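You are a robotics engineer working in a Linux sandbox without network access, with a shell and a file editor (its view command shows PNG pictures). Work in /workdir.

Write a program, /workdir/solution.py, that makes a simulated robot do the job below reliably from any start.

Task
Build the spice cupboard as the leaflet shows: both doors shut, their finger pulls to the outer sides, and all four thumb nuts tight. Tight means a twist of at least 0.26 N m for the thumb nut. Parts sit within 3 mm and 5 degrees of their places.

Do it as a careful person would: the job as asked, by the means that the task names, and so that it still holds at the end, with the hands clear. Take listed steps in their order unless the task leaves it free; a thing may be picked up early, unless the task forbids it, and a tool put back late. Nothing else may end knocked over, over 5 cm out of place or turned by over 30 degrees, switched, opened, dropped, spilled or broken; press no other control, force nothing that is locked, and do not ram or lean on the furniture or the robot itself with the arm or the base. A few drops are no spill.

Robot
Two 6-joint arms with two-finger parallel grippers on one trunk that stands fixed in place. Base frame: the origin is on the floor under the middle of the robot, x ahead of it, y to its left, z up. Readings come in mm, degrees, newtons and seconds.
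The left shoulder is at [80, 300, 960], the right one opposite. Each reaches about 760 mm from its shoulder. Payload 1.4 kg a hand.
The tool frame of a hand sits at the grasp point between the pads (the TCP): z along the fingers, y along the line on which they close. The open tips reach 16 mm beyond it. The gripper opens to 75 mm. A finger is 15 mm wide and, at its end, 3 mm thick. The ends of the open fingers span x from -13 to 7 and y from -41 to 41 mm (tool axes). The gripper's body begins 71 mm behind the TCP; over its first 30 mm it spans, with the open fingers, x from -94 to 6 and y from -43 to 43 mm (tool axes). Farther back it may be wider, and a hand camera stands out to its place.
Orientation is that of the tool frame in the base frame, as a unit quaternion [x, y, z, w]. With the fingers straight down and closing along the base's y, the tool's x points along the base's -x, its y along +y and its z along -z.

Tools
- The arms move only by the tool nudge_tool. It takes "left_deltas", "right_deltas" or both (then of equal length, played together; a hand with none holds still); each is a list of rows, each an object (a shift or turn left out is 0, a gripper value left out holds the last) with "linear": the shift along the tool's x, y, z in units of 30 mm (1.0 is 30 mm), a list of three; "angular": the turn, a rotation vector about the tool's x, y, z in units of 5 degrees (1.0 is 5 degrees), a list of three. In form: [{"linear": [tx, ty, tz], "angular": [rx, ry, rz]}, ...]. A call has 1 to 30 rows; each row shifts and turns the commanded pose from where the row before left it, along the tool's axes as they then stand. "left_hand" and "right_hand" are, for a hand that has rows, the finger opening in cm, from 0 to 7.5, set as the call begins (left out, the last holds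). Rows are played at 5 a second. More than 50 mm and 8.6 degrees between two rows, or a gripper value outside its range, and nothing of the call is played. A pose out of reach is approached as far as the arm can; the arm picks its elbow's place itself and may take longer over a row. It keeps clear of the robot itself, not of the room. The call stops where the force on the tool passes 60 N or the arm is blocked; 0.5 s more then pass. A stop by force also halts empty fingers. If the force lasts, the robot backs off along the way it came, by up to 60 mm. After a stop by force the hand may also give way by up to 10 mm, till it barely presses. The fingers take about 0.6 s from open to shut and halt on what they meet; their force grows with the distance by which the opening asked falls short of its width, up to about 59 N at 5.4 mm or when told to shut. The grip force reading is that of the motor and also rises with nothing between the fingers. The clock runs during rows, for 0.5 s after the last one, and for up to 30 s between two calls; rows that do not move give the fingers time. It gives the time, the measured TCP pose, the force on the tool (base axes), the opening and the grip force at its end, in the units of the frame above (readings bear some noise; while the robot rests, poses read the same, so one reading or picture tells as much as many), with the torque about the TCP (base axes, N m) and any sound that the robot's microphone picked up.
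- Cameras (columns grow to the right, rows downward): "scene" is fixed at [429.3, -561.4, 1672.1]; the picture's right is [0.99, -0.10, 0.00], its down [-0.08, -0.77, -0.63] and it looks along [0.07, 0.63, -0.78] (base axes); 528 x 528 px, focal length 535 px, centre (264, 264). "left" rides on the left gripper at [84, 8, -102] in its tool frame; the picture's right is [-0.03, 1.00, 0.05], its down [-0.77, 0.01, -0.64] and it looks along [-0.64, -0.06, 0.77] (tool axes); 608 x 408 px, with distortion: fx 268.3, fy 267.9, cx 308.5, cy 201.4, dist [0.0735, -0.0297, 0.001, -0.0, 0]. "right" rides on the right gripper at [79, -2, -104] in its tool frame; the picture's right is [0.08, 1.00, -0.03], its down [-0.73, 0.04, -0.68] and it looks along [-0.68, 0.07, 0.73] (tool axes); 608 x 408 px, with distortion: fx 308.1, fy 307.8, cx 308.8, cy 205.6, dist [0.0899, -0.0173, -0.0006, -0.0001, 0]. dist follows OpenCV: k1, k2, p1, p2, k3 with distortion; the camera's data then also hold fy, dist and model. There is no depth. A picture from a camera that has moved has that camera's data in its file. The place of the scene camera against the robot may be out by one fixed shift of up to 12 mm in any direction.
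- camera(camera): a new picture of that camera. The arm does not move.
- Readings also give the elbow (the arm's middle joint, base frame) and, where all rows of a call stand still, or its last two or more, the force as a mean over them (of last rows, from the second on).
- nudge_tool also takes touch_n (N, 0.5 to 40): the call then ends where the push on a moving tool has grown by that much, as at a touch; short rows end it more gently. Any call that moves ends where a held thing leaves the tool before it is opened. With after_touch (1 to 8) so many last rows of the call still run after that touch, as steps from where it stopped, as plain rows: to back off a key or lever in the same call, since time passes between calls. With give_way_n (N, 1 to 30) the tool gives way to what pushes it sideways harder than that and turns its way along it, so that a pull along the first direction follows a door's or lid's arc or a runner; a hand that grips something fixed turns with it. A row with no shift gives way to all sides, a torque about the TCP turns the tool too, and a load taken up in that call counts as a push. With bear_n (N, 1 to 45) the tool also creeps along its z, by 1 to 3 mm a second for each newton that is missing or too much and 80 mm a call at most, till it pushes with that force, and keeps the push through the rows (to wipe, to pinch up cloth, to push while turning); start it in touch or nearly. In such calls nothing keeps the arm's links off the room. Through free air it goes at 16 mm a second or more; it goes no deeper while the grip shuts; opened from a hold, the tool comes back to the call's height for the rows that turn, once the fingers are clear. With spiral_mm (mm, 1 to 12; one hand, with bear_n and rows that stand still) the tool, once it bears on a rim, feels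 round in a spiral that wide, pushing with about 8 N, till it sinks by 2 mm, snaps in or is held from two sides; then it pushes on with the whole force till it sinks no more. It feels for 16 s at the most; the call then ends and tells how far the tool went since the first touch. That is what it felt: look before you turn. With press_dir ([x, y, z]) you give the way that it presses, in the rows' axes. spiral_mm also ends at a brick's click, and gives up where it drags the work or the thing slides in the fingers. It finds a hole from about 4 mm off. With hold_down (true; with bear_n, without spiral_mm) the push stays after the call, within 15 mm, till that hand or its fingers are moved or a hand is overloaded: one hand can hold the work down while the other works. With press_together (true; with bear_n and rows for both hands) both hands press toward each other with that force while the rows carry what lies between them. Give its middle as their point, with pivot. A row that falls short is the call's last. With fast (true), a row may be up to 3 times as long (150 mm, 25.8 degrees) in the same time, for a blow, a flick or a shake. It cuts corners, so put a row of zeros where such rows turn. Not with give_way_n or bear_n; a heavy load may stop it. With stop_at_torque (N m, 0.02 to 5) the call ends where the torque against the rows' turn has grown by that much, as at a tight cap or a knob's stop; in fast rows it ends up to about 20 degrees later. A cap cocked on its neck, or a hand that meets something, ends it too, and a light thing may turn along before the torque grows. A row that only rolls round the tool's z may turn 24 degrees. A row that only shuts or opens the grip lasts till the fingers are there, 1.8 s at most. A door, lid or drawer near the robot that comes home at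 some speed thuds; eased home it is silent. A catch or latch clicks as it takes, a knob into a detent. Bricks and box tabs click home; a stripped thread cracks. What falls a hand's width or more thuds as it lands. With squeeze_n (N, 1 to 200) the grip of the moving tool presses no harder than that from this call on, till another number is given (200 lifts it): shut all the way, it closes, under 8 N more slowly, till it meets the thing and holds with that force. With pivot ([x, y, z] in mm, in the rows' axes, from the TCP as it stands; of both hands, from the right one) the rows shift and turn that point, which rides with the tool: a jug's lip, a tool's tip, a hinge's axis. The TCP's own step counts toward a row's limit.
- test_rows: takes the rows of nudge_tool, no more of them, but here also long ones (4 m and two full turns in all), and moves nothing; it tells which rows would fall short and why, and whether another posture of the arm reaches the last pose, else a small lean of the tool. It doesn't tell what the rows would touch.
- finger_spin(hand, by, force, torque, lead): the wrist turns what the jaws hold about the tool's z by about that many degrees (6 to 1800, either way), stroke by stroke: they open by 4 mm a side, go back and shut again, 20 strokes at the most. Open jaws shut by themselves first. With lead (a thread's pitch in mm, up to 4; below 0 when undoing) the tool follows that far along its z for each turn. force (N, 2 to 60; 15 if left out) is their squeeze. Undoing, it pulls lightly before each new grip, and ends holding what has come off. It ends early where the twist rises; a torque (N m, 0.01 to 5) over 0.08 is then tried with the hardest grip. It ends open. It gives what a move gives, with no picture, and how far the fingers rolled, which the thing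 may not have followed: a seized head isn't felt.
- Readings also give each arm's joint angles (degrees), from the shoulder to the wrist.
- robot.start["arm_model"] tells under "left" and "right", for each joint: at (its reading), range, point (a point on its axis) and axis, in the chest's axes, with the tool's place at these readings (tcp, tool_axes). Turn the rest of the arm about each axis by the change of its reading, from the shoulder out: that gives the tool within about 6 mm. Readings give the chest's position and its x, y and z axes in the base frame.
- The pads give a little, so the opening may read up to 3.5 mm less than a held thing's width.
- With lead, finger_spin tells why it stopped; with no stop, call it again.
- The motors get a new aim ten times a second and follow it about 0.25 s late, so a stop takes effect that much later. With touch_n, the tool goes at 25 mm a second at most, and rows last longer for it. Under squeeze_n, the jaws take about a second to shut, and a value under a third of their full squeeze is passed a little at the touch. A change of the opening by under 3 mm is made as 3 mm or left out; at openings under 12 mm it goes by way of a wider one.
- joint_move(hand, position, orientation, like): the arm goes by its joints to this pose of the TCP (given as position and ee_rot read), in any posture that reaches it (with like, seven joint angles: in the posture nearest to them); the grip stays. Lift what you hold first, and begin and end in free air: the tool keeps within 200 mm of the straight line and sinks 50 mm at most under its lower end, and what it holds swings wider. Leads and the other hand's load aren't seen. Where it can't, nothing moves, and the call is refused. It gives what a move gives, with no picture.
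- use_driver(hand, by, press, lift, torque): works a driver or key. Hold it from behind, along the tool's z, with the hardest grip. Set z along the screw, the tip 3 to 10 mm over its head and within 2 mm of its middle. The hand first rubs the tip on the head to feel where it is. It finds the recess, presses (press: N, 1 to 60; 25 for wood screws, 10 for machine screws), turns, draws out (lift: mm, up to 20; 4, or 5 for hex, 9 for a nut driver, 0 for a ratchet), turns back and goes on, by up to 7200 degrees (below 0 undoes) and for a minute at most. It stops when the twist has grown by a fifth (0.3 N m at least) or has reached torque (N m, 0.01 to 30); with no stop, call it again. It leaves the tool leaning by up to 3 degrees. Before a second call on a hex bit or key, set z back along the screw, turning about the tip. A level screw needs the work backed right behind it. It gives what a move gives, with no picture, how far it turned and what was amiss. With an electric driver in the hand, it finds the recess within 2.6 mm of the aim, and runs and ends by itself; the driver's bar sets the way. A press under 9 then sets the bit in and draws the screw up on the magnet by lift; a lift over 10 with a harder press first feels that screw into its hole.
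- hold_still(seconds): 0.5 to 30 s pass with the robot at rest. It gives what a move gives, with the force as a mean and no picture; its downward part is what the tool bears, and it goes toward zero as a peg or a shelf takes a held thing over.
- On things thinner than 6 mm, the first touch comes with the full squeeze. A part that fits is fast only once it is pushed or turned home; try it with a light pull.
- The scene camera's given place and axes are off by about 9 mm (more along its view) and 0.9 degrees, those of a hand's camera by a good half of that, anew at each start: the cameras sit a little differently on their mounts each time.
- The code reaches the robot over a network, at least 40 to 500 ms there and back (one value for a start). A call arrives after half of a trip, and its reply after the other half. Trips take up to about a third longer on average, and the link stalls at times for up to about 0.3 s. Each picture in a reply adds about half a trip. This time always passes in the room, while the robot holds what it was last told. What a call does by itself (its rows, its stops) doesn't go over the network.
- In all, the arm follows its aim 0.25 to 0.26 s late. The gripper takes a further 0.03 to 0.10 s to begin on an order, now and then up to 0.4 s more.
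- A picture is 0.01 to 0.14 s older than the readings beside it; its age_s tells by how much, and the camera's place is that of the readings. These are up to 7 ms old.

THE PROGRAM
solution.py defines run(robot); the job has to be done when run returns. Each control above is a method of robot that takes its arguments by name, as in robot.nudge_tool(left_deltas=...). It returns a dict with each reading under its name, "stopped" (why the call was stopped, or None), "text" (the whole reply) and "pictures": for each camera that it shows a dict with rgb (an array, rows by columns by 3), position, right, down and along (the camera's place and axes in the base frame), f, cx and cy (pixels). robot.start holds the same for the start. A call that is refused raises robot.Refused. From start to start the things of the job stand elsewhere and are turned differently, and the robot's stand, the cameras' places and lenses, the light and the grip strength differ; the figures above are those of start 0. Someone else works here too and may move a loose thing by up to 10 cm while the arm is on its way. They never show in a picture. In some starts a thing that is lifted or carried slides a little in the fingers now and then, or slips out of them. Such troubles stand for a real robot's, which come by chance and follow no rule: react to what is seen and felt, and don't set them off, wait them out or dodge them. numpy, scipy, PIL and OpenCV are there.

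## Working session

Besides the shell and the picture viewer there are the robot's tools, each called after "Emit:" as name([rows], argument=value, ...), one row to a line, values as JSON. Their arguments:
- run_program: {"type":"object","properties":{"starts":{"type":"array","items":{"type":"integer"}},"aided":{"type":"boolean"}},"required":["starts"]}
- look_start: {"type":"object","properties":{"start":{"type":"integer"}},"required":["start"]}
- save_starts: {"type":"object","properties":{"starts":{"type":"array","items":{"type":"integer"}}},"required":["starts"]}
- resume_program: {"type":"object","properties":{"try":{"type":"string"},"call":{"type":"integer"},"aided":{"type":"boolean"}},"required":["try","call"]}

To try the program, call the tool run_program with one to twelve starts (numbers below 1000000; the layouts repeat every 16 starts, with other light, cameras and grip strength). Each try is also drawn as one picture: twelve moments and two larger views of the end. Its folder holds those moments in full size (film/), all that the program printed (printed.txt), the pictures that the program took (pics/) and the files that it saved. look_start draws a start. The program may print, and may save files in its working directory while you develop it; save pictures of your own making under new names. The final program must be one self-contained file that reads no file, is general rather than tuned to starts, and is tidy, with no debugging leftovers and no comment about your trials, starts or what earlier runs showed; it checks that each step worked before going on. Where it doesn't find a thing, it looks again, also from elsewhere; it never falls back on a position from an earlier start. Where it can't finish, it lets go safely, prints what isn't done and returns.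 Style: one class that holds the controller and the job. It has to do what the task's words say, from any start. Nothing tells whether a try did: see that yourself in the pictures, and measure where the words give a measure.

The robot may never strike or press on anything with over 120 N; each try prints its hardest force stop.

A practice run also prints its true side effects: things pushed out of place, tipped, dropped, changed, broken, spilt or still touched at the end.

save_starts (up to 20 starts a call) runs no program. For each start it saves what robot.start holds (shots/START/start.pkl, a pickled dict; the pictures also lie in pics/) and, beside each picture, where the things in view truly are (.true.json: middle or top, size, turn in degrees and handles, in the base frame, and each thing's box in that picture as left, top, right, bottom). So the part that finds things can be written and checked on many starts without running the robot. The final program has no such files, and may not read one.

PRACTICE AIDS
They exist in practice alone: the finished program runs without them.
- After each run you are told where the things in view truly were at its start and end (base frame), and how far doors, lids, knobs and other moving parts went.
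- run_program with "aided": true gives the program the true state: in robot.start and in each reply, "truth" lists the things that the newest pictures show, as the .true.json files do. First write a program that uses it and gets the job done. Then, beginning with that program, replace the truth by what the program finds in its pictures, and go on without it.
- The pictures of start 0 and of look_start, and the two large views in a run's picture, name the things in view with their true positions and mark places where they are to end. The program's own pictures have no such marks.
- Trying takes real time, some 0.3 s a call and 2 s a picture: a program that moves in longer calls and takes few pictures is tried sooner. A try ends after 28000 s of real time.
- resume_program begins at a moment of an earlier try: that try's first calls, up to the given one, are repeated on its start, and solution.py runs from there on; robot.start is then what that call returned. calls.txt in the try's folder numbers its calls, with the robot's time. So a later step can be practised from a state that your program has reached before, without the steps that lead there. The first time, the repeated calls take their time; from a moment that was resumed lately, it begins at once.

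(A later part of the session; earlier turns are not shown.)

```bash
cd /workdir && cat src/10_state* src/20_vision*
```

```text
class CupboardBuilder:
    """The controller and the job."""

    def __init__(self, robot):
        self.robot = robot
        self.rng = np.random.default_rng(0)
        self.x, self.P = np.zeros(0), np.zeros((0, 0))
        self.size = self.unknowns([0.04])
        self.level = self.unknowns([0, 0, 10, 0.9 * DEG, 0.9 * DEG, 0])
        self.scene = self.unknowns([14, 14, 16] + [1.0 * DEG] * 3)
        self.glare = {camera: self.unknowns([0.15]) for camera in ("scene", *SIDE)}
        self.arms, self.lenses, self.base = {}, {}, None
        self.bodies, self.racks, self.views, self.unseen = [], [], [], []
        for hand in SIDE:
            self.arms[hand] = Record(
                stand=self.unknowns([6, 6, 4, 0.4 * DEG, 0.4 * DEG, 0]),
                offset=self.unknowns(np.array([0.6, 0.6, 0.6, 2.5, 2.5, 2.5]) * DEG),
                sag=self.unknowns(0.8 * SAG), play=self.unknowns(np.minimum(PLAY * 2, 0.06 * DEG)),
                wobble=self.unknowns(WOBBLE), mount=self.unknowns([3.5, 3.5, 7] + [0.4 * DEG] * 3),
                fingers=[self.new_body(side + " finger", np.eye(4), [0.15, 0.1, 0.15, 0, 0, 0], hand) for side in SIDE],
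                q=None, drift=np.zeros(6), slack=np.zeros(6), load=None, ahead=[])
        self.first_doubt = np.sqrt(np.diag(self.P))
        self.read(robot.start)
        for hand, arm in self.arms.items():
            self.x[arm.sag], self.x[arm.play] = SAG, PLAY
            arm.command = forward(hand, arm.q)
            arm.camera = inverse(arm.command) @ self.given_pose(robot.start["pictures"][hand])

    # ------------------------------------------------------------ what is known

    def unknowns(self, spreads):
        """Adds unknowns to the filter and returns their indices."""
        first = len(self.x)
        self.x = np.r_[self.x, np.zeros(len(spreads))]
        self.P = np.pad(self.P, (0, len(spreads)))
        index = np.arange(first, len(self.x))
        self.loosen(index, spreads)
        return index

    def loosen(self, index, spreads, keep=1.0):
        """Keeps this share of some unknowns and adds fresh doubt to them."""
        keep = np.broadcast_to(keep, len(index))
        self.x[index] *= keep
        self.P[index] *= keep[:, None]
        self.P[:, index] *= keep
        self.P[index, index] += np.square(spreads)

    @property
    def scale(self):
        return 1 + self.x[self.size[0]]

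    @property
    def bench(self):
        return BENCH_GUESS + self.x[self.level[2]]

    def size_of(self, body):
        return 1 + body.shape.scaled * self.x[self.size[0]]

    def new_body(self, kind, pose, spreads, parent="bench"):
        body = Record(number=len(self.x), kind=kind, placed=False, shape=SHAPES[kind], index=self.unknowns(np.zeros(6)))
        self.attach(body, parent, pose, spreads)
        return body

    def attach(self, body, parent, pose, spreads):
        """Gives a body a new pose on the bench, the base or a hand; spreads in mm and degrees."""
        body.parent, body.pose = parent, pose
        self.loosen(body.index, np.r_[spreads[:3], np.multiply(spreads[3:], DEG)], keep=0.0)

    def doubt(self, body, spreads):
        """Adds doubt to a body's pose; to a held body's along the axes of the tool."""
        held = isinstance(body.parent, str) and body.parent in SIDE
        M = twists(inverse(body.pose) if held else np.eye(4)) * np.r_[spreads[:3], np.multiply(spreads[3:], DEG)]
        self.P[np.ix_(body.index, body.index)] += M @ M.T

    def read(self, reply):
        """Takes in a reply's readings."""
        self.reply = reply
        for hand, arm in self.arms.items():
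            j, side = reply[hand + "_joint angles"], SIDE[hand]
            q = np.array([-side * j[0], j[1], j[3], j[4], side * (j[5] - 90), side * j[6]]) * DEG
            frames = links(hand, q)
            S = joint_twists(frames)
            J = S[:3] + np.cross(S[3:].T, frames[-1][:3, 3]).T
            miss = reply[hand + "_position"] - frames[-1][:3, 3]
            q += J.T @ np.linalg.solve(J @ J.T + 200 ** 2 * np.eye(3), miss)
            if arm.q is not None and np.abs(q - arm.q).max() > 0.06 * DEG:
                moved = (q - arm.q) / DEG
                arm.drift = np.clip(arm.drift + moved / 0.4, -1, 1)
                keep = np.exp(-np.abs(moved) / 10 - np.abs(moved).max() / 40)
                self.loosen(arm.wobble, WOBBLE * np.sqrt(1 - keep ** 2), keep)
            self.set_posture(hand, q, reply[hand + "_opening"], arm.drift)

    def set_posture(self, hand, q, opening, drift):
        arm = self.arms[hand]
        arm.q, arm.opening, arm.drift = q, opening, drift
        for finger, side in zip(arm.fingers, SIDE.values()):
            finger.pose = shift(0, side * opening / 2, 0)

    def postures(self):
        return {hand: (arm.q, arm.opening, arm.drift) for hand, arm in self.arms.items()}

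    def error_terms(self, hand, q):
        """How far each joint truly is from its reading: factors, and the unknowns that they go with."""
        arm, frames = self.arms[hand], links(hand, q)
        weight = (frames[-1] @ [-CRANK, 0, -105, 1])[:3]
        lever = (np.cross(UP, weight - frames[:6, :3, 3]) * frames[range(6), :3, JOINT_AXES]).sum(1)
        factors = [np.ones(6), np.ones(6), lever / [1, 500, 400, 150, 100, 50], np.clip(lever / 5 - arm.drift, -1, 1)]
        return np.array(factors), np.array([arm.offset, arm.wobble, arm.sag, arm.play])

    def joint_error(self, hand, q):
        factors, index = self.error_terms(hand, q)
        return (factors * self.x[index]).sum(0)

    def joints(self, hand):
        """The true joint angles."""
        return self.arms[hand].q + self.joint_error(hand, self.arms[hand].q)

    def stand(self, hand):
        foot = shift(*shoulder(hand))
        return foot @ motion(self.x[self.arms[hand].stand]) @ inverse(foot)

    def frame(self, what):
        """The true pose of the bench, a hand or a body, and its twist for each unknown."""
        if not isinstance(what, str):
            T, J = self.frame(what.parent)
            T = T @ what.pose @ motion(self.x[what.index])
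            J[:, what.index] = twists(T)
            return T, J
        if what == "bench":
            T, J = shift(500, 0, BENCH_GUESS) @ motion(self.x[self.level]), np.zeros((6, len(self.x)))
            J[:, self.level] = twists(T)
            return T @ shift(-500, 0, 0), J
        return self.hand_frame(what, self.arms[what].q)

    def hand_frame(self, hand, q):
        factors, index = self.error_terms(hand, q)
        frames = self.stand(hand) @ links(hand, q + (factors * self.x[index]).sum(0))
        J = np.zeros((6, len(self.x)))
        J[:, index] = joint_twists(frames)[:, None] * factors
        J[:, self.arms[hand].stand] = twists(shift(*shoulder(hand)))
        return frames[-1], J

    def where(self, what):
        return self.frame(what)[0]

    def sized(self, T):
        """A pose between drawn parts at their true size."""
        T = np.array(T)
        T[..., :3, 3] *= self.scale
        return T

    def middle(self, body):
        return carry(self.where(body), [body.shape.middle * self.size_of(body)])[0]

    def solids(self, body):
        return body.shape.solids * (1, 1, 1, self.size_of(body)) @ inverse(self.where(body))

    def lens_pose(self, hand):
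        return self.arms[hand].camera @ motion(self.x[self.arms[hand].mount])

    def hand_blocks(self, hand, tool, opening):
        """The gripper as convex blocks, each a pair of planes and corners; first what its own camera sees."""
        fingers = [tool @ np.diag([1, side, 1, 1]) @ shift(0, opening / 2, 0) for side in (1, -1)]
        return ([(FINGER_PLANES @ inverse(T), carry(T, FINGER)) for T in fingers]
                + [block(b, tool) for b in [box((-95, 8), opening / 2 + 28, (-70, -55))] + HAND_BOXES]
                + [block(CAMERA_BOX, tool @ self.lens_pose(hand))])

    def arm_blocks(self, hand, q, opening):
        frames = self.stand(hand) @ links(hand, q)
        return self.hand_blocks(hand, frames[6], opening) + [block(b, frames[j]) for j, b in ARM_BOXES]

    # ------------------------------------------------------------ seeing

    @staticmethod
    def given_pose(picture):
        T = shift(*picture["position"])
        T[:3, :3] = Rotation.from_matrix(np.c_[picture["right"], picture["down"], picture["along"]]).as_matrix()
        return T

    def prepare(self, camera, picture):
        """A picture with its lens data and, for each direction, the distance to the nearest edge."""
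        rgb = np.asarray(picture["rgb"], np.float32)
        smooth = cv2.GaussianBlur(rgb, (0, 0), 0.9)
        gx, gy = cv2.Sobel(smooth, -1, 1, 0, scale=1 / 8), cv2.Sobel(smooth, -1, 0, 1, scale=1 / 8)
        best = (gx ** 2 + gy ** 2).argmax(-1)[..., None]
        gx, gy = np.take_along_axis(gx, best, -1)[..., 0], np.take_along_axis(gy, best, -1)[..., 0]
        grain = max(0.5, float(np.percentile(np.hypot(gx, gy)[::3, ::3], 40)))
        found = cv2.Canny((gx * 64).astype(np.int16), (gy * 64).astype(np.int16),
                          64 * (1 + 1.5 * grain), 64 * (2 + 2.5 * grain), L2gradient=True) > 0
        angle = np.arctan2(gx[found], -gy[found])
        distance = np.empty((DIRECTIONS,) + found.shape, np.float32)
        for k in range(DIRECTIONS):
            free = np.ones(found.shape, np.uint8)
            free[found] = np.abs(np.sin(angle - k * np.pi / DIRECTIONS)) > np.sin(19 * DEG)
            distance[k] = cv2.distanceTransform(free, cv2.DIST_L2, 3)
        red, green, blue = np.moveaxis(smooth + 8, -1, 0)
        colours = {"blue": (blue > 1.35 * red) & (blue > 1.1 * green),
                   "pink": (red > 1.25 * green) & (blue > 0.9 * green) & (red > blue),
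                   "dark": red < 0.6 * cv2.blur(red, (61, 61))}
        return Record(camera=camera, given=self.given_pose(picture), rgb=rgb, grain=grain, colours=colours,
                      distance=(np.minimum(distance, 25) * 10).astype(np.uint8),
                      focal=np.array([picture["f"], picture.get("fy", picture["f"])]),
                      centre=np.array([picture["cx"], picture["cy"]]) - 0.5,
                      lens=np.array(picture.get("dist", np.zeros(5))), pose=None, arms=self.postures())

    def camera_frame(self, view):
        if view.pose is not None:
            T, J = self.frame("bench")
            return T @ view.pose, J
        if view.camera == "scene":
            T, J, index = view.given, np.zeros((6, len(self.x))), self.scene
        else:
            T, J = self.hand_frame(view.camera, view.arms[view.camera][0])
            T, index = T @ self.arms[view.camera].camera, self.arms[view.camera].mount
        T = T @ motion(self.x[index])
        J[:, index] = twists(T)
        return T, J

    @staticmethod
    def project(view, pose, points, border=3):
        """Pixels of world points, and which of them fall inside the picture."""
        c = (points - pose[:3, 3]) @ pose[:3, :3]
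        depth = np.maximum(c[..., 2], 1.0)
        x, y = c[..., 0] / depth, c[..., 1] / depth
        r2 = np.minimum(x * x + y * y, 2.5)
        k1, k2, p1, p2, k3 = view.lens
        gain = 1 + r2 * (k1 + r2 * (k2 + r2 * k3)) + 2 * (p1 * y + p2 * x)
        pixels = np.stack([x * gain + p2 * r2, y * gain + p1 * r2], -1) * view.focal + view.centre
        high, wide = view.rgb.shape[:2]
        u, v = pixels[..., 0], pixels[..., 1]
        inside = (depth > 15) & (r2 < 2.5) & (np.minimum(u, v) > border)
        return pixels, inside & (u < wide - 1 - border) & (v < high - 1 - border)

    @staticmethod
    def hidden(eye, points, solids):
        """Which points lie behind any of the convex solids."""
        out = np.zeros(len(points), bool)
        points = np.c_[points, np.ones(len(points))].astype(np.float32)
        for planes, a in zip(solids.astype(np.float32), (solids @ np.r_[eye, 1]).astype(np.float32)):
            facing = a > 0
            if facing.any():
                behind = np.flatnonzero((planes[facing] @ points.T).max(0) < 0)
                if len(behind):
                    b = planes @ points[behind].T
                    t = a[:, None] / (a[:, None] - b + 1e-9)
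                    leaves = np.where(b[~facing] > 0, t[~facing], 1).min(0)
                    out[behind[t[facing].max(0) < leaves]] = True
        return out

    def screens(self, view):
        """All that can hide something in this view."""
        solids = [self.solids(body) + (0, 0, 0, 0.25) for body in self.bodies + self.racks]
        for hand, (q, opening, _) in view.arms.items():
            planes = np.array([b[0] for b in self.arm_blocks(hand, q + self.joint_error(hand, q), opening)])
            solids.append(planes[:4] - (0, 0, 0, 0.5) if hand == view.camera else planes - (0, 0, 0, 1.5))
        return np.concatenate(solids)

    def edge_points(self, body, rows, eye):
        """World middles and directions of some of a body's edge pieces."""
        T, size = self.where(body), self.size_of(body)
        points, along = carry(T, rows[:, :3] * size), rows[:, 3:6] @ T[:3, :3].T
        return points + unit(np.cross(along, points - eye)) * rows[:, 7:] * size, along

    def visible(self, view, bodies):
        """For each body that shows, which of its edge pieces do."""
        pose = self.camera_frame(view)[0]
        eye = pose[:3, 3]
        points = np.concatenate([self.edge_points(body, body.shape.edges, eye)[0] for body in bodies])
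        counts = [len(body.shape.edges) for body in bodies]
        radius = np.abs(np.concatenate([body.shape.edges[:, 7:] for body in bodies]))
        seen = self.project(view, pose, points)[1]
        test = seen & np.repeat([len(body.shape.solids) > 0 for body in bodies], counts)
        if test.any():
            probes = points + unit(eye - points) * 3 * radius.clip(0, 3)
            seen[test] = ~self.hidden(eye, probes[test], self.screens(view))
        return [(body, np.flatnonzero(s)) for body, s in zip(bodies, np.split(seen, np.cumsum(counts))) if s.sum() >= 4]

    def outline(self, view, shown):
        """Where the shown edge pieces should be in the picture, and how the unknowns move them."""
        pose, camera_twists = self.camera_frame(view)
        columns = []
        for number, (body, which) in enumerate(shown):
            rows = body.shape.edges[which]
            T, J = self.frame(body)
            points, along = self.edge_points(body, rows, pose[:3, 3])
            probed = self.project(view, pose, points[:, None] + np.r_[np.zeros((1, 3)), 0.1 * np.eye(3)])[0]
            G = np.swapaxes(probed[:, 1:] - probed[:, :1], 1, 2) * 10
            A = (np.concatenate([G, np.cross(points[:, None], G)], -1).reshape(-1, 6) @ (J - camera_twists))
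            if view.pose is None:
                A[:, self.size[0]] = (G @ (rows[:, :3] @ T[:3, :3].T)[..., None]).ravel() * body.shape.scaled
            span = (G @ along[..., None])[..., 0] * rows[:, 6:7]
            columns.append((probed[:, 0], span, A.reshape(len(rows), 2, -1), body.shape.labels[which] + 1000 * number))
        pixels, span, A, label = (np.concatenate(c) for c in zip(*columns))
        length = 2 * np.linalg.norm(span, axis=1)
        return Record(view=view, pixels=pixels, span=span, normal=unit(span)[:, ::-1] * (-1, 1), A=A, length=length,
                      share=length / (12 + np.bincount(label, length)[label] / 4))

    @staticmethod
    def direction_bins(span):
        return np.round(np.arctan2(span[..., 1], span[..., 0]) * DIRECTIONS / np.pi).astype(int) % DIRECTIONS

    def search(self, outlines):
        """Within what the filter allows, the change of the unknowns that lays the outlines on edges."""
        length, A, pixels, span = (np.concatenate([getattr(e, name) for e in outlines])
                                   for name in ("length", "A", "pixels", "span"))
        pick = np.sort(self.rng.choice(len(length), min(len(length), 220), replace=False, p=length / length.sum()))
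        ends = np.searchsorted(pick, np.cumsum([0] + [len(e.length) for e in outlines]))
        A = A[pick].reshape(-1, len(self.x))
        used = np.flatnonzero(np.abs(A).max(0) > 1e-9)
        values, vectors = np.linalg.eigh(self.P[np.ix_(used, used)])
        U, S, _ = np.linalg.svd(A[:, used] @ (vectors * np.sqrt(values.clip(0))), full_matrices=False)
        reach = S / np.sqrt(len(pick))
        n = min(6, int((reach > 0.3).sum()))
        if reach[0] < 0.7:
            return np.zeros(len(self.x))
        modes, reach = (U[:, :n] * S[:n]).T.astype(np.float32), reach[:n]
        bins = self.direction_bins(span[pick])
        weight = np.minimum(length[pick], 6).astype(np.float32)
        rest = (pixels[pick] + 0.5).astype(np.float32)

        def score(z, tolerance):
            at = ((z.astype(np.float32) @ modes).reshape(len(z), -1, 2) + rest).astype(np.int32)
            near = np.maximum(0, 1 - np.arange(256, dtype=np.float32) / (10 * tolerance))
            total = 0
            for e, a, b in zip(outlines, ends, ends[1:]):
                high, wide = e.view.rgb.shape[:2]
                cells = (bins[a:b] * high + at[:, a:b, 1].clip(0, high - 1)) * wide + at[:, a:b, 0].clip(0, wide - 1)
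                total = total + near[e.view.distance.ravel()[cells]] @ weight[a:b]
            return total / weight.sum() - 0.003 * (z ** 2).sum(1)

        count = int(np.clip(np.prod(1 + reach / 1.5) * 60, 150, 6000))
        z = np.r_[np.zeros((1, n)), self.rng.normal(0, 1.4, (count, n))]
        tolerance = np.clip(reach[0] / 2.5, 2.0, 9.0)
        for keep in (24, 16, 10, 6, 4, 3, 2, 1)[0 if reach[0] > 4 else 3:]:
            ranked = z[np.argsort(-score(z, tolerance))[:400]]
            best = []
            while len(ranked) and len(best) < keep:
                best.append(ranked[0])
                ranked = ranked[np.linalg.norm((ranked - ranked[0]) * reach, axis=1) > tolerance]
            step = np.minimum(0.35 * tolerance / reach, 0.7)
            z = np.r_[best, np.repeat(best, 100, 0) + self.rng.normal(0, 1, (100 * len(best), n)) * step
                      * self.rng.uniform(0.2, 1, (100 * len(best), 1))]
            tolerance = max(2.0, tolerance * 0.72)
        z = z[score(z, tolerance).argmax()]
        return self.P @ (A.T @ (U[:, :n] @ (z / S[:n])))

    @staticmethod
    def measure(view, edges, window):
        """Across each edge piece: how far the picture's edge lies, how clear it is, and its bright side."""
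        steps = np.arange(-5, 5.01, 0.5)
        at = (edges.pixels[:, None, None] + edges.normal[:, None, None] * steps[:, None, None]
              + edges.span[:, None, None] * np.linspace(-0.75, 0.75, 5)[:, None])
        at = at.reshape(len(at), -1, 2).astype(np.float32)
        profile = cv2.remap(view.rgb, at, None, cv2.INTER_CUBIC, borderMode=cv2.BORDER_REPLICATE)
        profile = profile.reshape(len(at), len(steps), 5, 3).mean(2)
        slope = (profile[:, 3:] - profile[:, :-3]) / 1.5
        steps = steps[3:] - 0.75
        strength = np.sqrt((slope ** 2).mean(-1))
        left, middle, right = strength[:, :-2], strength[:, 1:-1], strength[:, 2:]
        peak = (middle >= left) & (middle > right) & (middle > 1.2 + 1.2 * view.grain)
        peak &= middle > 0.2 * strength.max(1, keepdims=True)
        merit = peak * np.sqrt(middle) * np.exp(-0.5 * (steps[1:-1] / window) ** 2)
        k = (np.arange(len(at)), merit.argmax(1))
        offset = steps[1:-1][k[1]] + 0.25 * (right[k] - left[k]) / np.maximum(2 * middle[k] - left[k] - right[k], 1e-6)
        clarity = peak[k] * middle[k] / (middle[k] + 3 + 2 * view.grain)
        return np.where(peak[k], offset, 9.0), clarity, np.tanh(slope[:, 1:-1][k].mean(-1) / 25)

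    def narrowed(self, H, weight):
        """The Kalman gain of these measurements, as a function, and the doubt that they leave."""
        used = np.flatnonzero(np.abs(H).max(0) > 1e-9)
        H = H[:, used]
        information = H.T @ (H * weight[:, None])
        K = self.P[:, used] @ np.linalg.inv(np.eye(len(used)) + information @ self.P[np.ix_(used, used)])
        P = self.P - K @ information @ self.P[used]
        return lambda offset: K @ (H.T @ (weight * offset)), (P + P.T) / 2

    def refine(self, sights, start):
        """An iterated Kalman update from this first guess; nothing is committed."""
        prior = self.x
        self.x = prior + start
        for window in (1.8, 1.2, 0.9, 0.8):
            outlines = [self.outline(*sight) for sight in sights]
            for e in outlines:
                offset, clarity, bright = self.measure(e.view, e, window)
                glare = self.glare[e.view.camera][0]
                e.H = (e.normal[:, None] @ e.A)[:, 0]
                e.H[:, glare] = -bright * (e.view.pose is None)
                e.offset = offset + bright * self.x[glare]
                e.weight = e.share * clarity * np.maximum(0, 1 - (e.offset / (2 * window)) ** 2) ** 2 / 0.35 ** 2
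            H, offset, weight, length = (np.concatenate([getattr(e, name) for e in outlines])
                                         for name in ("H", "offset", "weight", "length"))
            gain, P = self.narrowed(H, weight)
            self.x = prior + gain(offset + H @ (self.x - prior))
        x, self.x = self.x, prior
        return Record(x=x, P=P, outlines=outlines, extent=length.sum(),
                      quality=length @ (np.abs(offset) < 0.8) / length.sum())

    def match(self, views, bodies):
        """Fits these bodies together to the pictures."""
        prior, start = self.x, np.zeros(len(self.x))
        for first in (True, False):
            self.x = prior + start
            sights = [(view, shown) for view in views if (shown := self.visible(view, bodies))]
            self.x = prior
            if not sights:
                return Record(quality=0.0, extent=0.0)
            if first:
                start = self.search([self.outline(*sight) for sight in sights])
            if not start.any():
                break
        return self.refine(sights, start)
```

```bash
cd /workdir && cat src/25_find*
```

```text
    # ------------------------------------------------------------ finding

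    def fixed(self, views):
        """Earlier views, each with its camera held where it was found to be."""
        return [Record(**{**vars(view), "pose": view.place}) for view in views]

    def level_map(self, views, grid, height, tolerance, colour=None):
        """For a level plane over the bench: how well the views agree on an edge (in each direction) or a colour."""
        bench = self.where("bench")
        points = carry(bench, np.dstack([*grid, np.full(grid[0].shape, height)]).reshape(-1, 3))
        points = points.reshape(grid[0].shape + (3,))
        angles = np.arange(DIRECTIONS) * np.pi / DIRECTIONS
        total = np.zeros((1 if colour else DIRECTIONS,) + grid[0].shape, np.float32)
        count = np.full(grid[0].shape, 0.7, np.float32)
        for view in views:
            pose = self.camera_frame(view)[0]
            coarse = points[2::4, 2::4]
            middle, seen = self.project(view, pose, coarse)
            seen[seen] = ~self.hidden(pose[:3, 3], coarse[seen], self.screens(view))
            slopes = np.stack([self.project(view, pose, coarse + bench[:3, k])[0] - middle for k in (0, 1)], -2)
            bins = self.direction_bins(np.c_[np.cos(angles), np.sin(angles)] @ slopes)
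            i, j = np.nonzero(seen.repeat(4, 0).repeat(4, 1))
            pixels, inside = self.project(view, pose, points[i, j])
            i, j, (u, v) = i[inside], j[inside], (pixels[inside] + 0.5).astype(int).T
            weight = np.minimum(1, np.abs(np.linalg.det(slopes)) * 5).astype(np.float32)[i // 4, j // 4]
            if colour:
                value = view.colours[colour][v, u]
            else:
                near = np.maximum(0, 1 - view.distance * np.float32(0.1 / tolerance))
                chance = np.array([cv2.blur(n[::4, ::4], (9, 9)) for n in near])
                k = bins[i // 4, j // 4].T
                value = near[k, v, u] - 0.7 * chance[k, v // 4, u // 4]
            total[:, i, j] += value * weight
            count[i, j] += weight
        return total / count

    def guesses(self, kind, views, rest, area, yaws, tolerance=3.0):
        """Likely poses of a part that rests so on the bench, by its level edges and its colour; the best first."""
        form = SHAPES[kind]
        size = self.scale ** form.scaled
        points, along = carry(rest, form.edges[:, :3] * size), form.edges[:, 3:6] @ rest[:3, :3].T
        solids = form.solids * (1, 1, 1, size) @ inverse(rest) + (0, 0, 0, 0.25)
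        upper = (np.abs(along[:, 2]) < 0.2) & (np.bincount(form.labels, np.abs(along[:, 2]))[form.labels] < 3)
        for eye in corners(lambda a, b: np.array([700 * a, 700 * b, 2000])):
            upper &= ~self.hidden(eye, points, solids)
        reach = np.cumsum(form.edges[:, 6] * upper)
        n = int(np.clip(reach[-1] / 6, 24, 100))
        chosen = np.searchsorted(reach, (np.arange(n) + 0.5) / n * reach[-1])
        pieces = [(points[k], np.arctan2(along[k, 1], along[k, 0]), None) for k in chosen]
        if form.colour:
            name, end = form.colour
            spots = np.linspace(end, np.multiply(end, (1, -1, 1)), 10)
            pieces += [(point, 0, name) for point in carry(rest, spots * size)]
        pad = 2 + int(np.linalg.norm(points[:, :2], axis=1).max() / CELL)
        inner = (np.diff(area, axis=0)[0] / CELL).astype(int)
        grid = (np.indices((inner + 2 * pad + 4) // 4 * 4) - pad) * CELL + area[0][:, None, None]
        maps, found = {}, []
        for yaw in yaws:
            score = np.zeros(inner, np.float32)
            for point, angle, colour in pieces:
                key = round(point[2] / 5), colour
                if key not in maps:
                    maps[key] = self.level_map(views, grid, point[2], tolerance, colour)
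                i, j = np.round(turn(2, yaw)[:2, :2] @ point[:2] / CELL).astype(int) + pad
                layer = maps[key][round((angle + yaw) * DIRECTIONS / np.pi) % len(maps[key])]
                score += layer[i:i + inner[0], j:j + inner[1]]
            peaks = (score == cv2.dilate(score, np.ones((7, 7)))) & (score > max(0.07 * n, 0.5 * score.max()))
            found += [(score[i, j] / n, *(area[0] + CELL * np.array([i, j])), yaw) for i, j in np.argwhere(peaks)]
        return [(score, shift(x, y, 0) @ turn(2, yaw) @ rest) for score, x, y, yaw in sorted(found, reverse=True)[:400]]

    def erase(self, views, bodies):
        """Takes the edges that these bodies account for out of the views."""
        for view in views:
            shown = self.visible(view, bodies)
            if shown:
                e = self.outline(view, shown)
                view.distance = view.distance.copy()
                for middle, span, k in zip(e.pixels, e.span, self.direction_bins(e.span)):
                    ends = np.round([middle - span, middle + span]).astype(int).tolist()
                    for layer in range(k - 2, k + 3):
                        cv2.line(view.distance[layer % DIRECTIONS], *ends, 60, 4)

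    def overlaps(self, body, pose):
        """Whether the body would lie inside another one."""
        out = body.shape.edges[:, :3] - body.shape.middle
        points = carry(self.where("bench") @ pose, (body.shape.middle + out - 4 * unit(out)) * self.size_of(body))
        others = [self.solids(other) for other in self.bodies + self.racks if other is not body]
        return bool(others) and (depth_in(np.concatenate(others), points) > 1.0).mean() > 0.03

    def locate(self, body, views, guesses, spreads, tries=5):
        """Fits the body from each of the best distinct guesses; gives the fits, the best first."""
        fold = SYMMETRY.get(body.kind, 1) % 24
        tried, fits = [], []
        for score, guess in guesses:
            if any(np.linalg.norm(guess[:3, 3] - T[:3, 3]) < 0.15 * body.shape.radius + 5
                   and np.cos(fold * (heading(guess @ inverse(T)))) > 0.8 for T in tried) or self.overlaps(body, guess):
                continue
            tried.append(guess)
            self.attach(body, "bench", guess, spreads)
            fit = self.match(views, [body])
            fit.merit, fit.guess = fit.quality * fit.extent / (fit.extent + 40) + 0.3 * score, guess
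            fits += [fit] if fit.extent else []
            if len(tried) == tries:
                break
        return sorted(fits, key=lambda f: -f.merit)

    def take_in(self, kind, views, guesses, spreads, tries=4):
        """Adds a thing to what is known, if the views, each by itself, bear out one of the guesses."""
        body = self.new_body(kind, np.eye(4), spreads)
        self.bodies.append(body)
        best = Record(merit=FOUND, pose=None)
        for fit in self.locate(body, views, guesses, spreads, tries)[:2]:
            self.attach(body, "bench", fit.guess @ motion(fit.x[body.index]), np.minimum(spreads, (1.2, 1.2, 1.2, 0.5, 0.5, 0.4)))
            single = [self.match([e.view], [body]) for e in sorted(fit.outlines, key=lambda e: -e.length.sum())[:6]]
            merit = sum(f.quality * f.extent for f in single) / (100 + sum(f.extent for f in single))
            self.note(kind, fit.merit, merit, body.pose)
            best = max(best, Record(merit=(merit + fit.merit) / 2, pose=body.pose), key=lambda f: f.merit)
        if best.pose is None:
            self.bodies.remove(body)
            self.x, self.P = self.x[:-6], self.P[:-6, :-6]
            return None
        self.attach(body, "bench", best.pose, np.multiply(spreads, 0.5))
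        return body

    def note(self, *a):
        pass

    def area(self, x, y):
        """The bounds on the bench of a region that is given from the base."""
        tips = carry(inverse(self.where("bench")) @ self.where(self.base), box_corners(box(x, y, 0)))
        return np.array([tips.min(0), tips.max(0)])[:, :2]

    def discover(self, kind, views, area=None):
        """Looks for one more thing of this kind in these views."""
        views = self.fixed(views)
        self.erase(views, self.bodies + self.racks)
        name = "full " + kind if kind in SLOTS else kind
        height, spreads = RESTING.get(kind, RESTING["flat"])
        area = self.area(*REGIONS.get(kind, WHOLE_BENCH)) if area is None else area
        yaws = np.arange(0, 2 * np.pi / SYMMETRY.get(kind, 1), 6 / SHAPES[kind].radius)
        guesses = self.guesses(name, views, shift(0, 0, height * self.scale), area, yaws, 1 + spreads[0])
        body = self.take_in(name, views, guesses, spreads)
        if body and kind in SLOTS:
            self.racks.append(self.bodies.pop())
            body.kind, body.shape = kind, SHAPES[kind]
            parts = [self.new_body(part, self.sized(T), RACK_PLAY[part], body) for part, T in SLOTS[kind]]
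            self.bodies += parts
            for part in parts:
                self.accept(self.match(views, [part]))
        return body

    def find_leaflet(self):
        foot = inverse(self.where("bench")) @ self.where(self.base) @ shift(0, 0, -BASE_TOP)
        guesses = [(0.3, foot @ shift(x, y, 0) @ turn(1, 30 * DEG)) for x in (118, 162) for y in (-70, -25, 25, 70)]
        if self.take_in("leaflet", self.fixed(self.views), guesses, (14, 18, 1, 0.3, 0.5, 3), len(guesses)):
            self.racks.append(self.bodies.pop())
        else:
            self.unseen.append(block(box((-10, 100), 290, (0, 284)), self.where("bench") @ guesses[0][1] @ shift(0, 70, 0)))

    # ------------------------------------------------------------ looking

    def accept(self, fit):
        good = fit.quality > 0.45 + 8 / (fit.extent + 10)
        if good:
            self.x, self.P = fit.x, fit.P
        return good

    def register(self, view, focus=None):
        """Fits the known parts to a view. Tells whether it bears out the part in focus."""
        arm = self.arms.get(view.camera)
        if arm and arm.opening > 2 and not arm.load:
            self.accept(self.match([view], arm.fingers))
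        others = [body for body in self.bodies if body is not focus]
        if others:
            self.accept(self.match([view], others))
        seen = bool(focus) and self.accept(self.match([view], [focus]))
        view.place = inverse(self.where("bench")) @ self.camera_frame(view)[0]
        return seen

    def look(self, camera, focus=None):
        self.lenses[camera] = self.prepare(camera, self.robot.camera(camera=camera)["pictures"][camera])
        self.views = self.views[-23:] + [self.lenses[camera]]
        return self.register(self.views[-1], focus)

    def recalibrate(self):
        """Goes through all views again, starting from what is known by now."""
        now = self.postures()
        self.P[:] = 0
        self.loosen(np.arange(len(self.first_doubt)), self.first_doubt / 2)
        for body in self.bodies:
            self.doubt(body, (3, 3, 0.3, 0.1, 0.1, 1) if body is self.base else (2, 2, 0.7, 0.5, 0.5, 1))
        for view in self.views:
            for hand, posture in view.arms.items():
                self.set_posture(hand, *posture)
                self.loosen(self.arms[hand].wobble, WOBBLE, keep=0.0)
            self.register(view)
        for hand, posture in now.items():
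            self.set_posture(hand, *posture)

    def viewpoints(self, hand, target, distance, slopes):
        """Clear postures in which the hand's camera has the target beside its fingers, and where it then is."""
        toward = np.arctan2(*(target - shoulder(hand))[1::-1])
        swing, slope, roll, far = self.rng.uniform((-1.5, slopes[0] * DEG, -1, 0.85), (1.5, slopes[1] * DEG, 1, 1.4), (2500, 4)).T
        sight = shift(*target) @ turn(2, toward + swing) @ turn(1, -slope) @ turn(2, roll) @ shift(0, 0, far * distance)
        q, room = self.reach(hand, sight @ turn(1, 24 * DEG) @ FINGERS_DOWN @ shift(*-self.lens_pose(hand)[:3, 3]))
        keep = np.flatnonzero(room > 3 * DEG)[:250]
        keep = keep[self.clearance(hand, q[keep], AJAR, self.obstacles() + self.other_arm(hand)) > 20]
        return q[keep], sight[keep, :3, 3]

    def look_over(self, hand, target, distance=370.0, focus=None):
        """Looks down on a spot from a side from which it has not been seen lately."""
        for slopes in ((10, 45), (45, 65)):
            q, eyes = self.viewpoints(hand, target, distance * (1 + slopes[0] / 200), slopes)
            if len(q):
                earlier = carry(self.where("bench"), [view.place[:3, 3] for view in self.views])
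                novelty = np.linalg.norm(eyes[:, None] - earlier, axis=2).min(1).clip(0, 0.35 * distance)
                effort = 0.15 * np.linalg.norm((q - self.joints(hand)) * LEVERS, axis=1)
                self.travel(hand, q[np.argmax(novelty - effort - 0.3 * np.linalg.norm(eyes - target, axis=1))], AJAR)
                return self.look(hand, focus)
        return False

    def offset_terms(self, part, points):
        """How the unknowns move these points of a part against the base."""
        (T, J), base = self.frame(part), self.frame(self.base)[1]
        return np.concatenate([np.diag([1, 1, 0.5]) @ twists(shift(*-p))[:3] @ (J - base) for p in carry(T, points)])

    def watch(self, hand, part, points):
        """Brings a hand's camera to where it tells most about these points of a part, and looks."""
        terms, now = self.offset_terms(part, points), self.postures()[hand]
        spots = carry(self.where(part), points)
        postures = np.concatenate([self.viewpoints(hand, spot, distance, (20, 95))[0][:12]
                                   for spot, distance in ((spots.mean(0), 230), (spots[0], 210), (spots[-1], 210), (spots.mean(0), 330))])

        def doubt_left(q):
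            self.set_posture(hand, q - self.joint_error(hand, q), AJAR, now[2])
            view = Record(**{**vars(self.lenses[hand]), "arms": self.postures()})
            shown = self.visible(view, [part] + [body for body in self.bodies if body.placed and body is not part])
            if not shown:
                return np.inf
            e = self.outline(view, shown)
            H = (e.normal[:, None] @ e.A)[:, 0]
            return np.sqrt(np.trace(terms @ self.narrowed(H, 2 * e.share)[1] @ terms.T) / len(points))

        efforts = np.linalg.norm((postures - self.joints(hand)) * LEVERS, axis=1)
        self.loosen(self.arms[hand].wobble, WOBBLE, keep=0.0)
        costs = [doubt_left(q) * (1 + effort / 2000) for q, effort in zip(postures, efforts)]
        self.set_posture(hand, *now)
        if not costs:
            return False
        self.travel(hand, postures[np.argmin(costs)], AJAR)
        return self.look(hand, part)

    def park(self, hand):
        tool = shift(215, 400 * SIDE[hand], 1030) @ turn(2, 30 * DEG * SIDE[hand]) @ turn(1, -15 * DEG) @ FINGERS_DOWN
        goal = self.reach(hand, tool)[0]
        if np.abs((goal - self.joints(hand)) * LEVERS).max() > 25:
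            self.travel(hand, goal)

    def find_base(self):
        """Finds the base with its rods while the arms' errors are still unknown."""
        self.base = self.new_body("base", np.eye(4), np.zeros(6))
        self.base.placed = True
        for y, swing, hand in [(y, swing, hand) for y, swing in ((200, -12), (120, -30), (330, 10)) for hand in SIDE]:
            tool = shift(340, y * SIDE[hand], 1020) @ turn(2, swing * DEG * SIDE[hand]) @ turn(1, -10 * DEG) @ FINGERS_DOWN
            self.travel(hand, self.reach(hand, tool)[0], AJAR)
            self.look(hand)
            views = self.views[-1:]
            eye = (inverse(self.where("bench")) @ self.camera_frame(views[0])[0])[:3, 3]
            guesses = [g for z in np.linspace(-50, 50, 5) + BASE_TOP for g in self.guesses(
                "base", views, shift(0, 0, z), np.array([[380, -200], [750, 400]]), np.arange(-36, 37, 4) * DEG, 6)[:30]]
            for _, T in guesses:
                T[:3, 3] = eye + (T[:3, 3] - eye) * (BASE_TOP - eye[2]) / (T[2, 3] - eye[2])
            self.bodies = [self.base]
            fits = self.locate(self.base, views, sorted(guesses, key=lambda g: -g[0]), (25, 25, 0.3, 0.1, 0.1, 4))
            if fits and fits[0].merit > 0.66 and self.accept(fits[0]):
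                self.base.pose = fits[0].guess
                return hand
            self.bodies = []
            self.park(hand)
        raise RuntimeError("the base was not found")

    def survey(self):
        """Finds everything, and measures the arms' errors against the base."""
        self.unseen = [block(box((200, 1500), 1500, (0, 945)), np.eye(4)), block(box((680, 1500), 1500, (0, 1000)), np.eye(4))]
        for hand in SIDE:
            self.look(hand)
            self.park(hand)
        first = self.find_base()
        for hand in (first, OTHER[first]):
            for x, y in SURVEY_SPOTS[hand]:
                self.look_over(hand, carry(self.where(self.base), [(x, y, 0)])[0])
            self.park(hand)
        self.look("scene")
        self.unseen = []
        self.recalibrate()
        self.recalibrate()
        missing = [kind for kind in (*SLOTS, "shelf") if not self.discover(kind, self.views)]
        self.recalibrate()
        self.recalibrate()
        self.find_leaflet()
        for kind in missing + ["top", "rail", "track"] + 4 * ["nut"]:
            self.discover(kind, self.views)
```

```bash
cd /workdir && cat src/30_motion* src/40_plan* src/50_job*
```

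```text
    # ------------------------------------------------------------ keeping clear

    def reach(self, hand, tools):
        """True joint angles for tool poses, and how far they are inside their ranges."""
        q = backward(hand, inverse(self.stand(hand)) @ tools)
        return q, joint_room(q - self.x[self.arms[hand].offset])

    def blocks(self, body, pose=None):
        return [block(b * self.size_of(body), self.where(body) if pose is None else pose) for b in body.shape.bulk]

    def obstacles(self, *but):
        """All that stands still, as convex blocks."""
        found = [block(box((0, 1500), 1500, (-60, 0)), self.where("bench"))] + self.unseen
        found += [block(b, np.eye(4)) for b in TRUNK]
        for body in self.bodies + self.racks:
            if not any(body is b for b in but) and not any(body is arm.load for arm in self.arms.values()):
                found += self.blocks(body)
        return found

    def other_arm(self, hand):
        """The other arm with its load, as it stands and as it is about to stand."""
        other = self.arms[OTHER[hand]]
        found = self.blocks(other.load) if other.load else []
        for q in [self.joints(OTHER[hand]), *other.ahead]:
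            found += self.arm_blocks(OTHER[hand], q, other.opening)
        return found

    def hand_beads(self, hand, opening):
        finger = FINGER_BEADS + (0, opening / 2, 0, 0)
        camera = np.c_[carry(self.lens_pose(hand), CAMERA_BEADS[:, :3]), CAMERA_BEADS[:, 3]]
        return np.r_[finger, finger * (1, -1, 1, 1), HAND_BEADS, camera]

    def body_beads(self, body):
        return np.concatenate([beads(b * self.scale, 0.0, 14.0) for b in body.shape.bulk])

    @staticmethod
    def gap(balls, poses, obstacles, most=25.0):
        """For each pose of a set of balls, their least distance from the obstacles."""
        least = np.full(len(poses), most)
        for first in range(0, len(poses), 400):
            T = poses[first:first + 400].astype(np.float32)
            points = T[:, :3, :3] @ balls[:, :3].T.astype(np.float32) + T[:, :3, 3:]
            low, high, extra = points.min(2), points.max(2), most + balls[:, 3].max()
            for planes, tips in obstacles:
                start, end = tips.min(0) - extra, tips.max(0) + extra
                rows = np.flatnonzero(((high > start) & (low < end)).all(1) & (least[first:first + 400] > -15))
                if len(rows):
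                    near = points[rows]
                    i, j = np.nonzero(((near > start[:, None]) & (near < end[:, None])).all(1))
                    np.minimum.at(least, first + rows[i], -depth_in(planes[None], near[i, :, j]) - balls[j, 3])
        return least

    def clearance(self, hand, q, opening, obstacles, load=None, most=25.0):
        """For each row of joint angles, how far the arm and its load stay from the obstacles."""
        frames = self.stand(hand) @ links(hand, q)
        least = self.gap(self.hand_beads(hand, opening), frames[6], obstacles, most)
        for j, balls in ARM_BEADS:
            least = np.minimum(least, self.gap(balls, frames[j], obstacles, most))
        own = [block(b, np.eye(4)) for j, b in ARM_BOXES]
        least = np.minimum(least, self.gap(self.hand_beads(hand, opening), inverse(frames[1]) @ frames[6], own[:1], most))
        if load:
            poses = frames[6] @ inverse(self.where(hand)) @ self.where(load)
            balls = self.body_beads(load)
            least = np.minimum(least, self.gap(balls, poses, obstacles, most))
            for (j, _), limb in zip(ARM_BOXES, own):
                least = np.minimum(least, self.gap(balls[::3], inverse(frames[j]) @ poses, [limb], most))
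        return least

    def route(self, hand, goal, opening):
        """Joint waypoints that lead clear of everything to the goal."""
        start, load = self.joints(hand), self.arms[hand].load
        obstacles = self.obstacles() + self.other_arm(hand)
        ends = np.array([start, goal])
        tight = np.minimum(self.clearance(hand, ends, opening, obstacles, load), 20) - 3

        def far(a, b):
            return np.linalg.norm((a - b) * LEVERS, axis=-1)

        def free(q):
            wanted = np.minimum(18, (tight + 0.08 * far(q[:, None], ends)).min(1))
            return self.clearance(hand, q, opening, obstacles, load) >= wanted

        known = {}

        def open_between(i, j):
            if (i, j) not in known:
                path = np.linspace(nodes[i], nodes[j], 3 + int(far(nodes[i], nodes[j]) / 12))[1:-1]
                known[i, j] = free(path[len(path) // 2 % 5::5]).all() and free(path).all()
            return known[i, j]

        nodes = ends
        if open_between(0, 1):
            return [goal]
        tools = self.stand(hand) @ forward(hand, ends)
        ways = self.rng.uniform((-70, -50, 30), (30, 50, 200), (60, 3))
        nearby = self.reach(hand, shift(*ways.T)[:, None] @ tools)[0].reshape(-1, 6)
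        between = start + self.rng.uniform(-0.2, 1.2, (400, 1)).clip(0, 1) * (goal - start)
        between += self.rng.normal((0, -20, 0, 0, 0, 0), (12, 16, 20, 20, 14, 20), (400, 6)) * DEG
        vias = np.clip(np.r_[nearby, between], *(np.array([JOINT_LOW, JOINT_HIGH]) + self.x[self.arms[hand].offset]))
        nodes = np.r_[ends, vias[free(vias)][:130]]
        cost = far(nodes[:, None], nodes) + 40
        for _ in range(500):
            before = dijkstra(cost, indices=0, return_predecessors=True)[1]
            if before[1] < 0:
                break
            chain = [1]
            while chain[0]:
                chain.insert(0, before[chain[0]])
            shut = next((pair for pair in zip(chain, chain[1:]) if not open_between(*pair)), None)
            if shut is None:
                return list(nodes[chain[1:]])
            cost[shut] = 0
            cost[:, max(shut)] *= 1.15
        raise RuntimeError(f"no clear way for the {hand} arm")

    # ------------------------------------------------------------ moving

    def drive(self, hand, path, stride=40.0, opening=None, rest=1, loose=True, **options):
        """Follows true joint angles. Each joint is aimed a little ahead, for its friction.

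        Where the move ends loose in the air, the next one counts from where the arm has got to."""
        arm = self.arms[hand]
        poses, before, last = [arm.command], self.joints(hand), backward(hand, arm.command)
        for q in path:
            arm.slack = np.where(np.abs(q - before) > 0.03 * DEG, np.sign(q - before) * SLACK, arm.slack)
            aim = q - self.joint_error(hand, q) + arm.slack
            for n in itertools.count(1):
                T = np.r_[poses[-1:], forward(hand, np.linspace(last, aim, n + 1)[1:])]
                steps = inverse(T[:-1]) @ T[1:]
                turned = Rotation.from_matrix(steps[:, :3, :3]).magnitude().max()
                if np.linalg.norm(steps[:, :3, 3], axis=1).max() < stride and turned < 8.3 * DEG or n > 200:
                    break
            poses += list(T[1:])
            before, last = q, aim
        poses += poses[-1:] * rest
        if opening is not None:
            options[hand + "_hand"] = float(np.clip(opening, 0, 75)) / 10
        for first in range(0, len(poses) - 1, 30):
            part = poses[first:first + 31]
            steps = [six_of(inverse(a) @ b) for a, b in zip(part, part[1:])]
            rows = [{"linear": (s[:3] / 30).tolist(), "angular": (s[3:] / (5 * DEG)).tolist()} for s in steps]
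            self.read(self.robot.nudge_tool(**{hand + "_deltas": rows}, **options))
            arm.command = part[-1]
            cut_short = self.reply["stopped"] or any("out of reach" in key for key in self.reply)
            if cut_short:
                arm.slack = np.zeros(6)
                break
        if loose or cut_short:
            arm.command = forward(hand, arm.q + arm.slack)
        return not cut_short

    def travel(self, hand, goal, opening=None):
        """Takes an arm to these joint angles, around whatever is in the way."""
        widest = max(self.arms[hand].opening, opening or 0)
        for _ in range(3):
            if self.drive(hand, self.route(hand, goal, widest), opening=opening):
                return
            if np.abs((self.joints(hand) - goal) * LEVERS).max() < 15:
                return
        raise RuntimeError(f"the {hand} arm is held up")

    def glide(self, hand, tools, stride=12.0, **options):
        """Moves the tool in straight lines through these poses."""
        path, T = [], self.where(hand)
        for goal in tools:
            six = six_of(inverse(T) @ goal)
            n = 1 + int(max(np.linalg.norm(six[:3]) / (0.8 * stride), np.linalg.norm(six[3:]) / (6 * DEG)))
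            path += [T @ motion(six * (k + 1) / n) for k in range(n)]
            T = goal
        q = self.reach(hand, np.array(path))[0]
        limits = np.array([JOINT_LOW - JOINT_SPARE, JOINT_HIGH + JOINT_SPARE]) + self.x[self.arms[hand].offset]
        return self.drive(hand, np.clip(q, *limits), max(stride, 12.0), **options)

    def grip(self, hand, opening, rest=1, **options):
        self.drive(hand, [], opening=opening, rest=rest, loose=False, **options)

    def settle(self, hand, goal, what=None, points=((0, 0, 10),), within=0.6, tries=5):
        """Corrects the arm till these points of the tool, or of what it holds, are at the goal."""
        for left in range(tries, -1, -1):
            T = self.where(what or hand)
            miss = np.linalg.norm((carry(goal, points) - carry(T, points)) * (1, 1, 0.6), axis=1).max()
            if miss < within or not left:
                return miss
            self.glide(hand, [goal @ inverse(T) @ self.where(hand)])


    # ------------------------------------------------------------ planning

    def grasps(self, part):
        """All ways to hold a part: pivots on the part, the tool as seen from each, and their costs."""
        holds, folds = HOLDS[part.kind], max(1, SYMMETRY.get(part.kind, 1) // 2)
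        pivots = np.array([self.sized(g.edge @ shift(0, 0, -g.depth)) @ shift(0, 0, g.corner) for g in holds])
        pivots = (turn(2, np.arange(folds) * np.pi / folds)[:, None] @ pivots).reshape(-1, 4, 4)
        rest = np.array([g.tool for g in holds] * folds)
        return Record(pivots=pivots, rest=rest, tools=pivots @ rest, cost=np.array([g.cost for g in holds] * folds),
                      width=holds[0].width * self.scale)

    def strain(self, hand, tools, opening, obstacles):
        """A cost for each row of tool poses that grows near joint limits and obstacles; infinite beyond."""
        q, room = self.reach(hand, tools)
        room = room.min(1)
        gap = np.where(room > 0, 5.0, -1.0)
        for k in range(tools.shape[1]):
            rows = np.flatnonzero(gap > 0)
            gap[rows] = np.minimum(gap[rows], self.clearance(hand, q[rows, k], opening, obstacles, most=5.0))
        return np.where(gap > 0, (1 - room / (12 * DEG)).clip(0) + 0.5 * (1 - gap / 5), np.inf)

    @staticmethod
    def leans(limit):
        return sorted(spread(limit, 6) * DEG, key=abs)

    def picks(self, hand, part, grasps, wanted):
        """For each wanted grasp: the cost of taking the part with it, and how far the fingers must lean."""
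        cost, leans = np.full(len(wanted), np.inf), np.zeros(len(wanted))
        for lean in self.leans(PICK_LEANS.get(part.kind, 0)):
            rows = np.flatnonzero(wanted & (cost > abs(lean) * 8))
            tools = self.where(part) @ grasps.pivots[rows] @ turn(1, lean) @ grasps.rest[rows]
            opening = grasps.width + 14 + 10 * abs(lean)
            tools = shift(0, 0, opening / 2 * abs(np.sin(lean))) @ tools
            way = np.stack([tools, tools @ shift(0, 0, -20), tools @ shift(0, 0, -45), shift(0, 0, 26) @ tools], 1)
            new = self.strain(hand, way, opening, self.obstacles()) + abs(lean) * 8
            better = new < cost[rows]
            cost[rows[better]], leans[rows[better]] = new[better], lean
        return cost, leans

    def raised(self, part, place, height, lean=0.0):
        """The part's pose so far over its place, leaning about the edge that is then the lowest."""
        edge = self.sized(shift(part.shape.bounds[int(lean > 0), 0], 0, 0))
        centred = shift(-edge[0, 3] * (1 - np.cos(lean)) * (part.kind != "shelf"), 0, height)
        return self.where(self.base) @ self.sized(place) @ centred @ edge @ turn(1, lean) @ inverse(edge)

    def placings(self, hand, part, place, grasps):
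        """For each grasp: the cost of fitting the part with it, the lean, and the height of letting go."""
        fit = FITS[part.kind]
        entry = (fit.entry - place[2, 3]) * self.scale
        heights = np.r_[entry + 8, np.linspace(entry - 4, 0, 2 + int(entry / 14))]
        cost, leans, ends = np.full(len(grasps.cost), np.inf), np.zeros(len(grasps.cost)), np.zeros(len(grasps.cost))
        obstacles = self.obstacles(part)
        loose = self.gap(self.hand_beads(hand, grasps.width + 14), grasps.tools, self.blocks(part, np.eye(4)), 5.0) > 0
        for lean in self.leans(fit.lean):
            rows, worst = np.flatnonzero(loose & (cost > abs(lean) * 6)), np.zeros(len(cost))
            for height in heights[:2 if lean and "plank" in part.kind else None]:
                tools = self.raised(part, place, height, lean) @ grasps.tools[rows, None]
                worst[rows] = np.maximum(worst[rows], self.strain(hand, tools, grasps.width + 7, obstacles))
                rows = rows[worst[rows] < np.inf]
                if height < entry and height <= fit.slide * self.scale + 0.5:
                    new = worst[rows] + abs(lean) * 6 + height / 30
                    better = new < cost[rows]
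                    cost[rows[better]], leans[rows[better]], ends[rows[better]] = new[better], lean, height
        return cost, leans, ends

    def plan(self, parts, place):
        """The cheapest way to get one of these parts to its place."""
        grasps, options = self.grasps(parts[0]), []
        for hand in SIDE:
            placing, leans, ends = self.placings(hand, parts[0], place, grasps)
            for part in parts:
                picking, slants = self.picks(hand, part, grasps, placing < np.inf)
                total = picking + placing + grasps.cost - self.middle(part)[1] * SIDE[hand] / 1000
                k = total.argmin()
                options.append(Record(cost=total[k], hand=hand, part=part, grasps=grasps, k=k, slant=slants[k],
                                      lean=leans[k], end=ends[k]))
        return min(options, key=lambda o: o.cost)

    # ------------------------------------------------------------ handling

    def within_reach(self, hand, tool):
        """Joint angles for this pose, or for the nearest one toward the shoulder."""
        back = unit((shoulder(hand) - carry(tool, [(-CRANK, 0, -HAND)])[0]) * (1, 1, 0))
        q, room = self.reach(hand, shift(*np.outer(back, np.arange(0, 150, 3))) @ tool)
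        return q[np.argmax(np.minimum(room, 0))]

    def make_way(self, hand, tools):
        """Announces where a hand will go, and has the other arm leave if it is too near."""
        self.arms[hand].ahead = []
        ahead = np.array([self.within_reach(hand, tool) for tool in tools])
        if self.clearance(hand, ahead, 40, self.other_arm(hand), self.arms[hand].load).min() < 24:
            self.park(OTHER[hand])
        self.arms[hand].ahead = list(ahead)

    def pick(self, plan):
        hand, part, grasps, k = plan.hand, plan.part, plan.grasps, plan.k
        arm = self.arms[hand]
        opening = grasps.width + 14 + 10 * abs(plan.slant)

        def tool(back):
            pivot = self.where(part) @ grasps.pivots[k] @ turn(1, plan.slant)
            return shift(0, 0, opening / 2 * abs(np.sin(plan.slant))) @ pivot @ grasps.rest[k] @ shift(0, 0, -back)

        self.make_way(hand, [tool(60), tool(0)])
        self.travel(hand, self.within_reach(hand, tool(60)), opening)
        self.doubt(part, (1.5, 1.5, 0.5, 0.5, 0.5, 1))
        if not self.look(hand, part):
            raise RuntimeError(f"the {part.kind} is not where it was")
        self.settle(hand, tool(45), within=1.5)
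        self.look(hand, part)
        self.settle(hand, tool(0), within=0.8)
        self.look(hand, part)
        self.settle(hand, tool(0), within=0.8)
        off = six_of(inverse(self.where(hand)) @ tool(0)) * (1, 0, 1, 0, 1, 0)
        self.grip(hand, 0, rest=3)
        self.say('gripped', arm.opening, grasps.width, off)
        if not -4 < arm.opening - grasps.width < 3:
            raise RuntimeError(f"the {part.kind} is not in the fingers")
        self.attach(part, hand, motion(off) @ inverse(grasps.tools[k]), np.zeros(6))
        self.doubt(part, (1, 0.3, 1, 0.7, 1.5, 0.7))
        arm.load = part
        self.glide(hand, [shift(0, 0, 32) @ self.where(hand)])
        arm.ahead = []
        self.look(hand, part)

    def line_up(self, hand, part, goal, points):
        """Servoes a held part to a pose (a function, since it follows the base) under both hands' cameras."""
        for _ in range(4):
            self.settle(hand, goal(), part, points, within=0.35)
            self.look(hand, part)
            self.look(OTHER[hand], part)
            if self.settle(hand, goal(), part, points, tries=0) < 0.5:
                break

    def fit(self, plan, place):
        hand, part = plan.hand, plan.part
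        arm, fit = self.arms[hand], FITS[part.kind]
        entry, points = (fit.entry - place[2, 3]) * self.scale, np.multiply(fit.points, self.scale)

        def pose(height):
            return self.raised(part, place, height, plan.lean)

        def tool(height):
            return pose(height) @ inverse(self.where(part)) @ self.where(hand)

        above = entry + 25 if part.kind == "door" else (ROD_TOP - place[2, 3]) * self.scale + 22
        self.make_way(hand, [tool(above), tool(entry), tool((entry + plan.end) / 2), tool(plan.end), tool(plan.end) @ shift(0, 0, -60)])
        self.travel(hand, self.within_reach(hand, tool(above)))
        self.doubt(part, SLIP)
        self.look(hand, part)
        self.settle(hand, pose(entry + 8), part, points, within=1.5)
        for _ in range(2):
            self.watch(OTHER[hand], part, points)
        self.checkpoint('over')
        self.line_up(hand, part, lambda: pose(entry + 2.5), points)
        self.glide(hand, [tool(max(plan.end, entry - 12))], stride=3, loose=False)
        self.report(hand, part, place)
        self.glide(hand, [tool(plan.end - 3 * (plan.end == 0))], stride=8, loose=False)
        self.report(hand, part, place)
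        self.grip(hand, plan.grasps.width + 7, rest=3)
        arm.load, part.placed = None, True
        self.attach(part, self.base, self.sized(place), (0.4, 0.4, 2, 0.5, 0.5, 1))
        self.glide(hand, [self.where(hand) @ shift(0, 0, -55)])
        arm.ahead = []
        self.look(OTHER[hand], part)
        self.report(hand, part, place)
```

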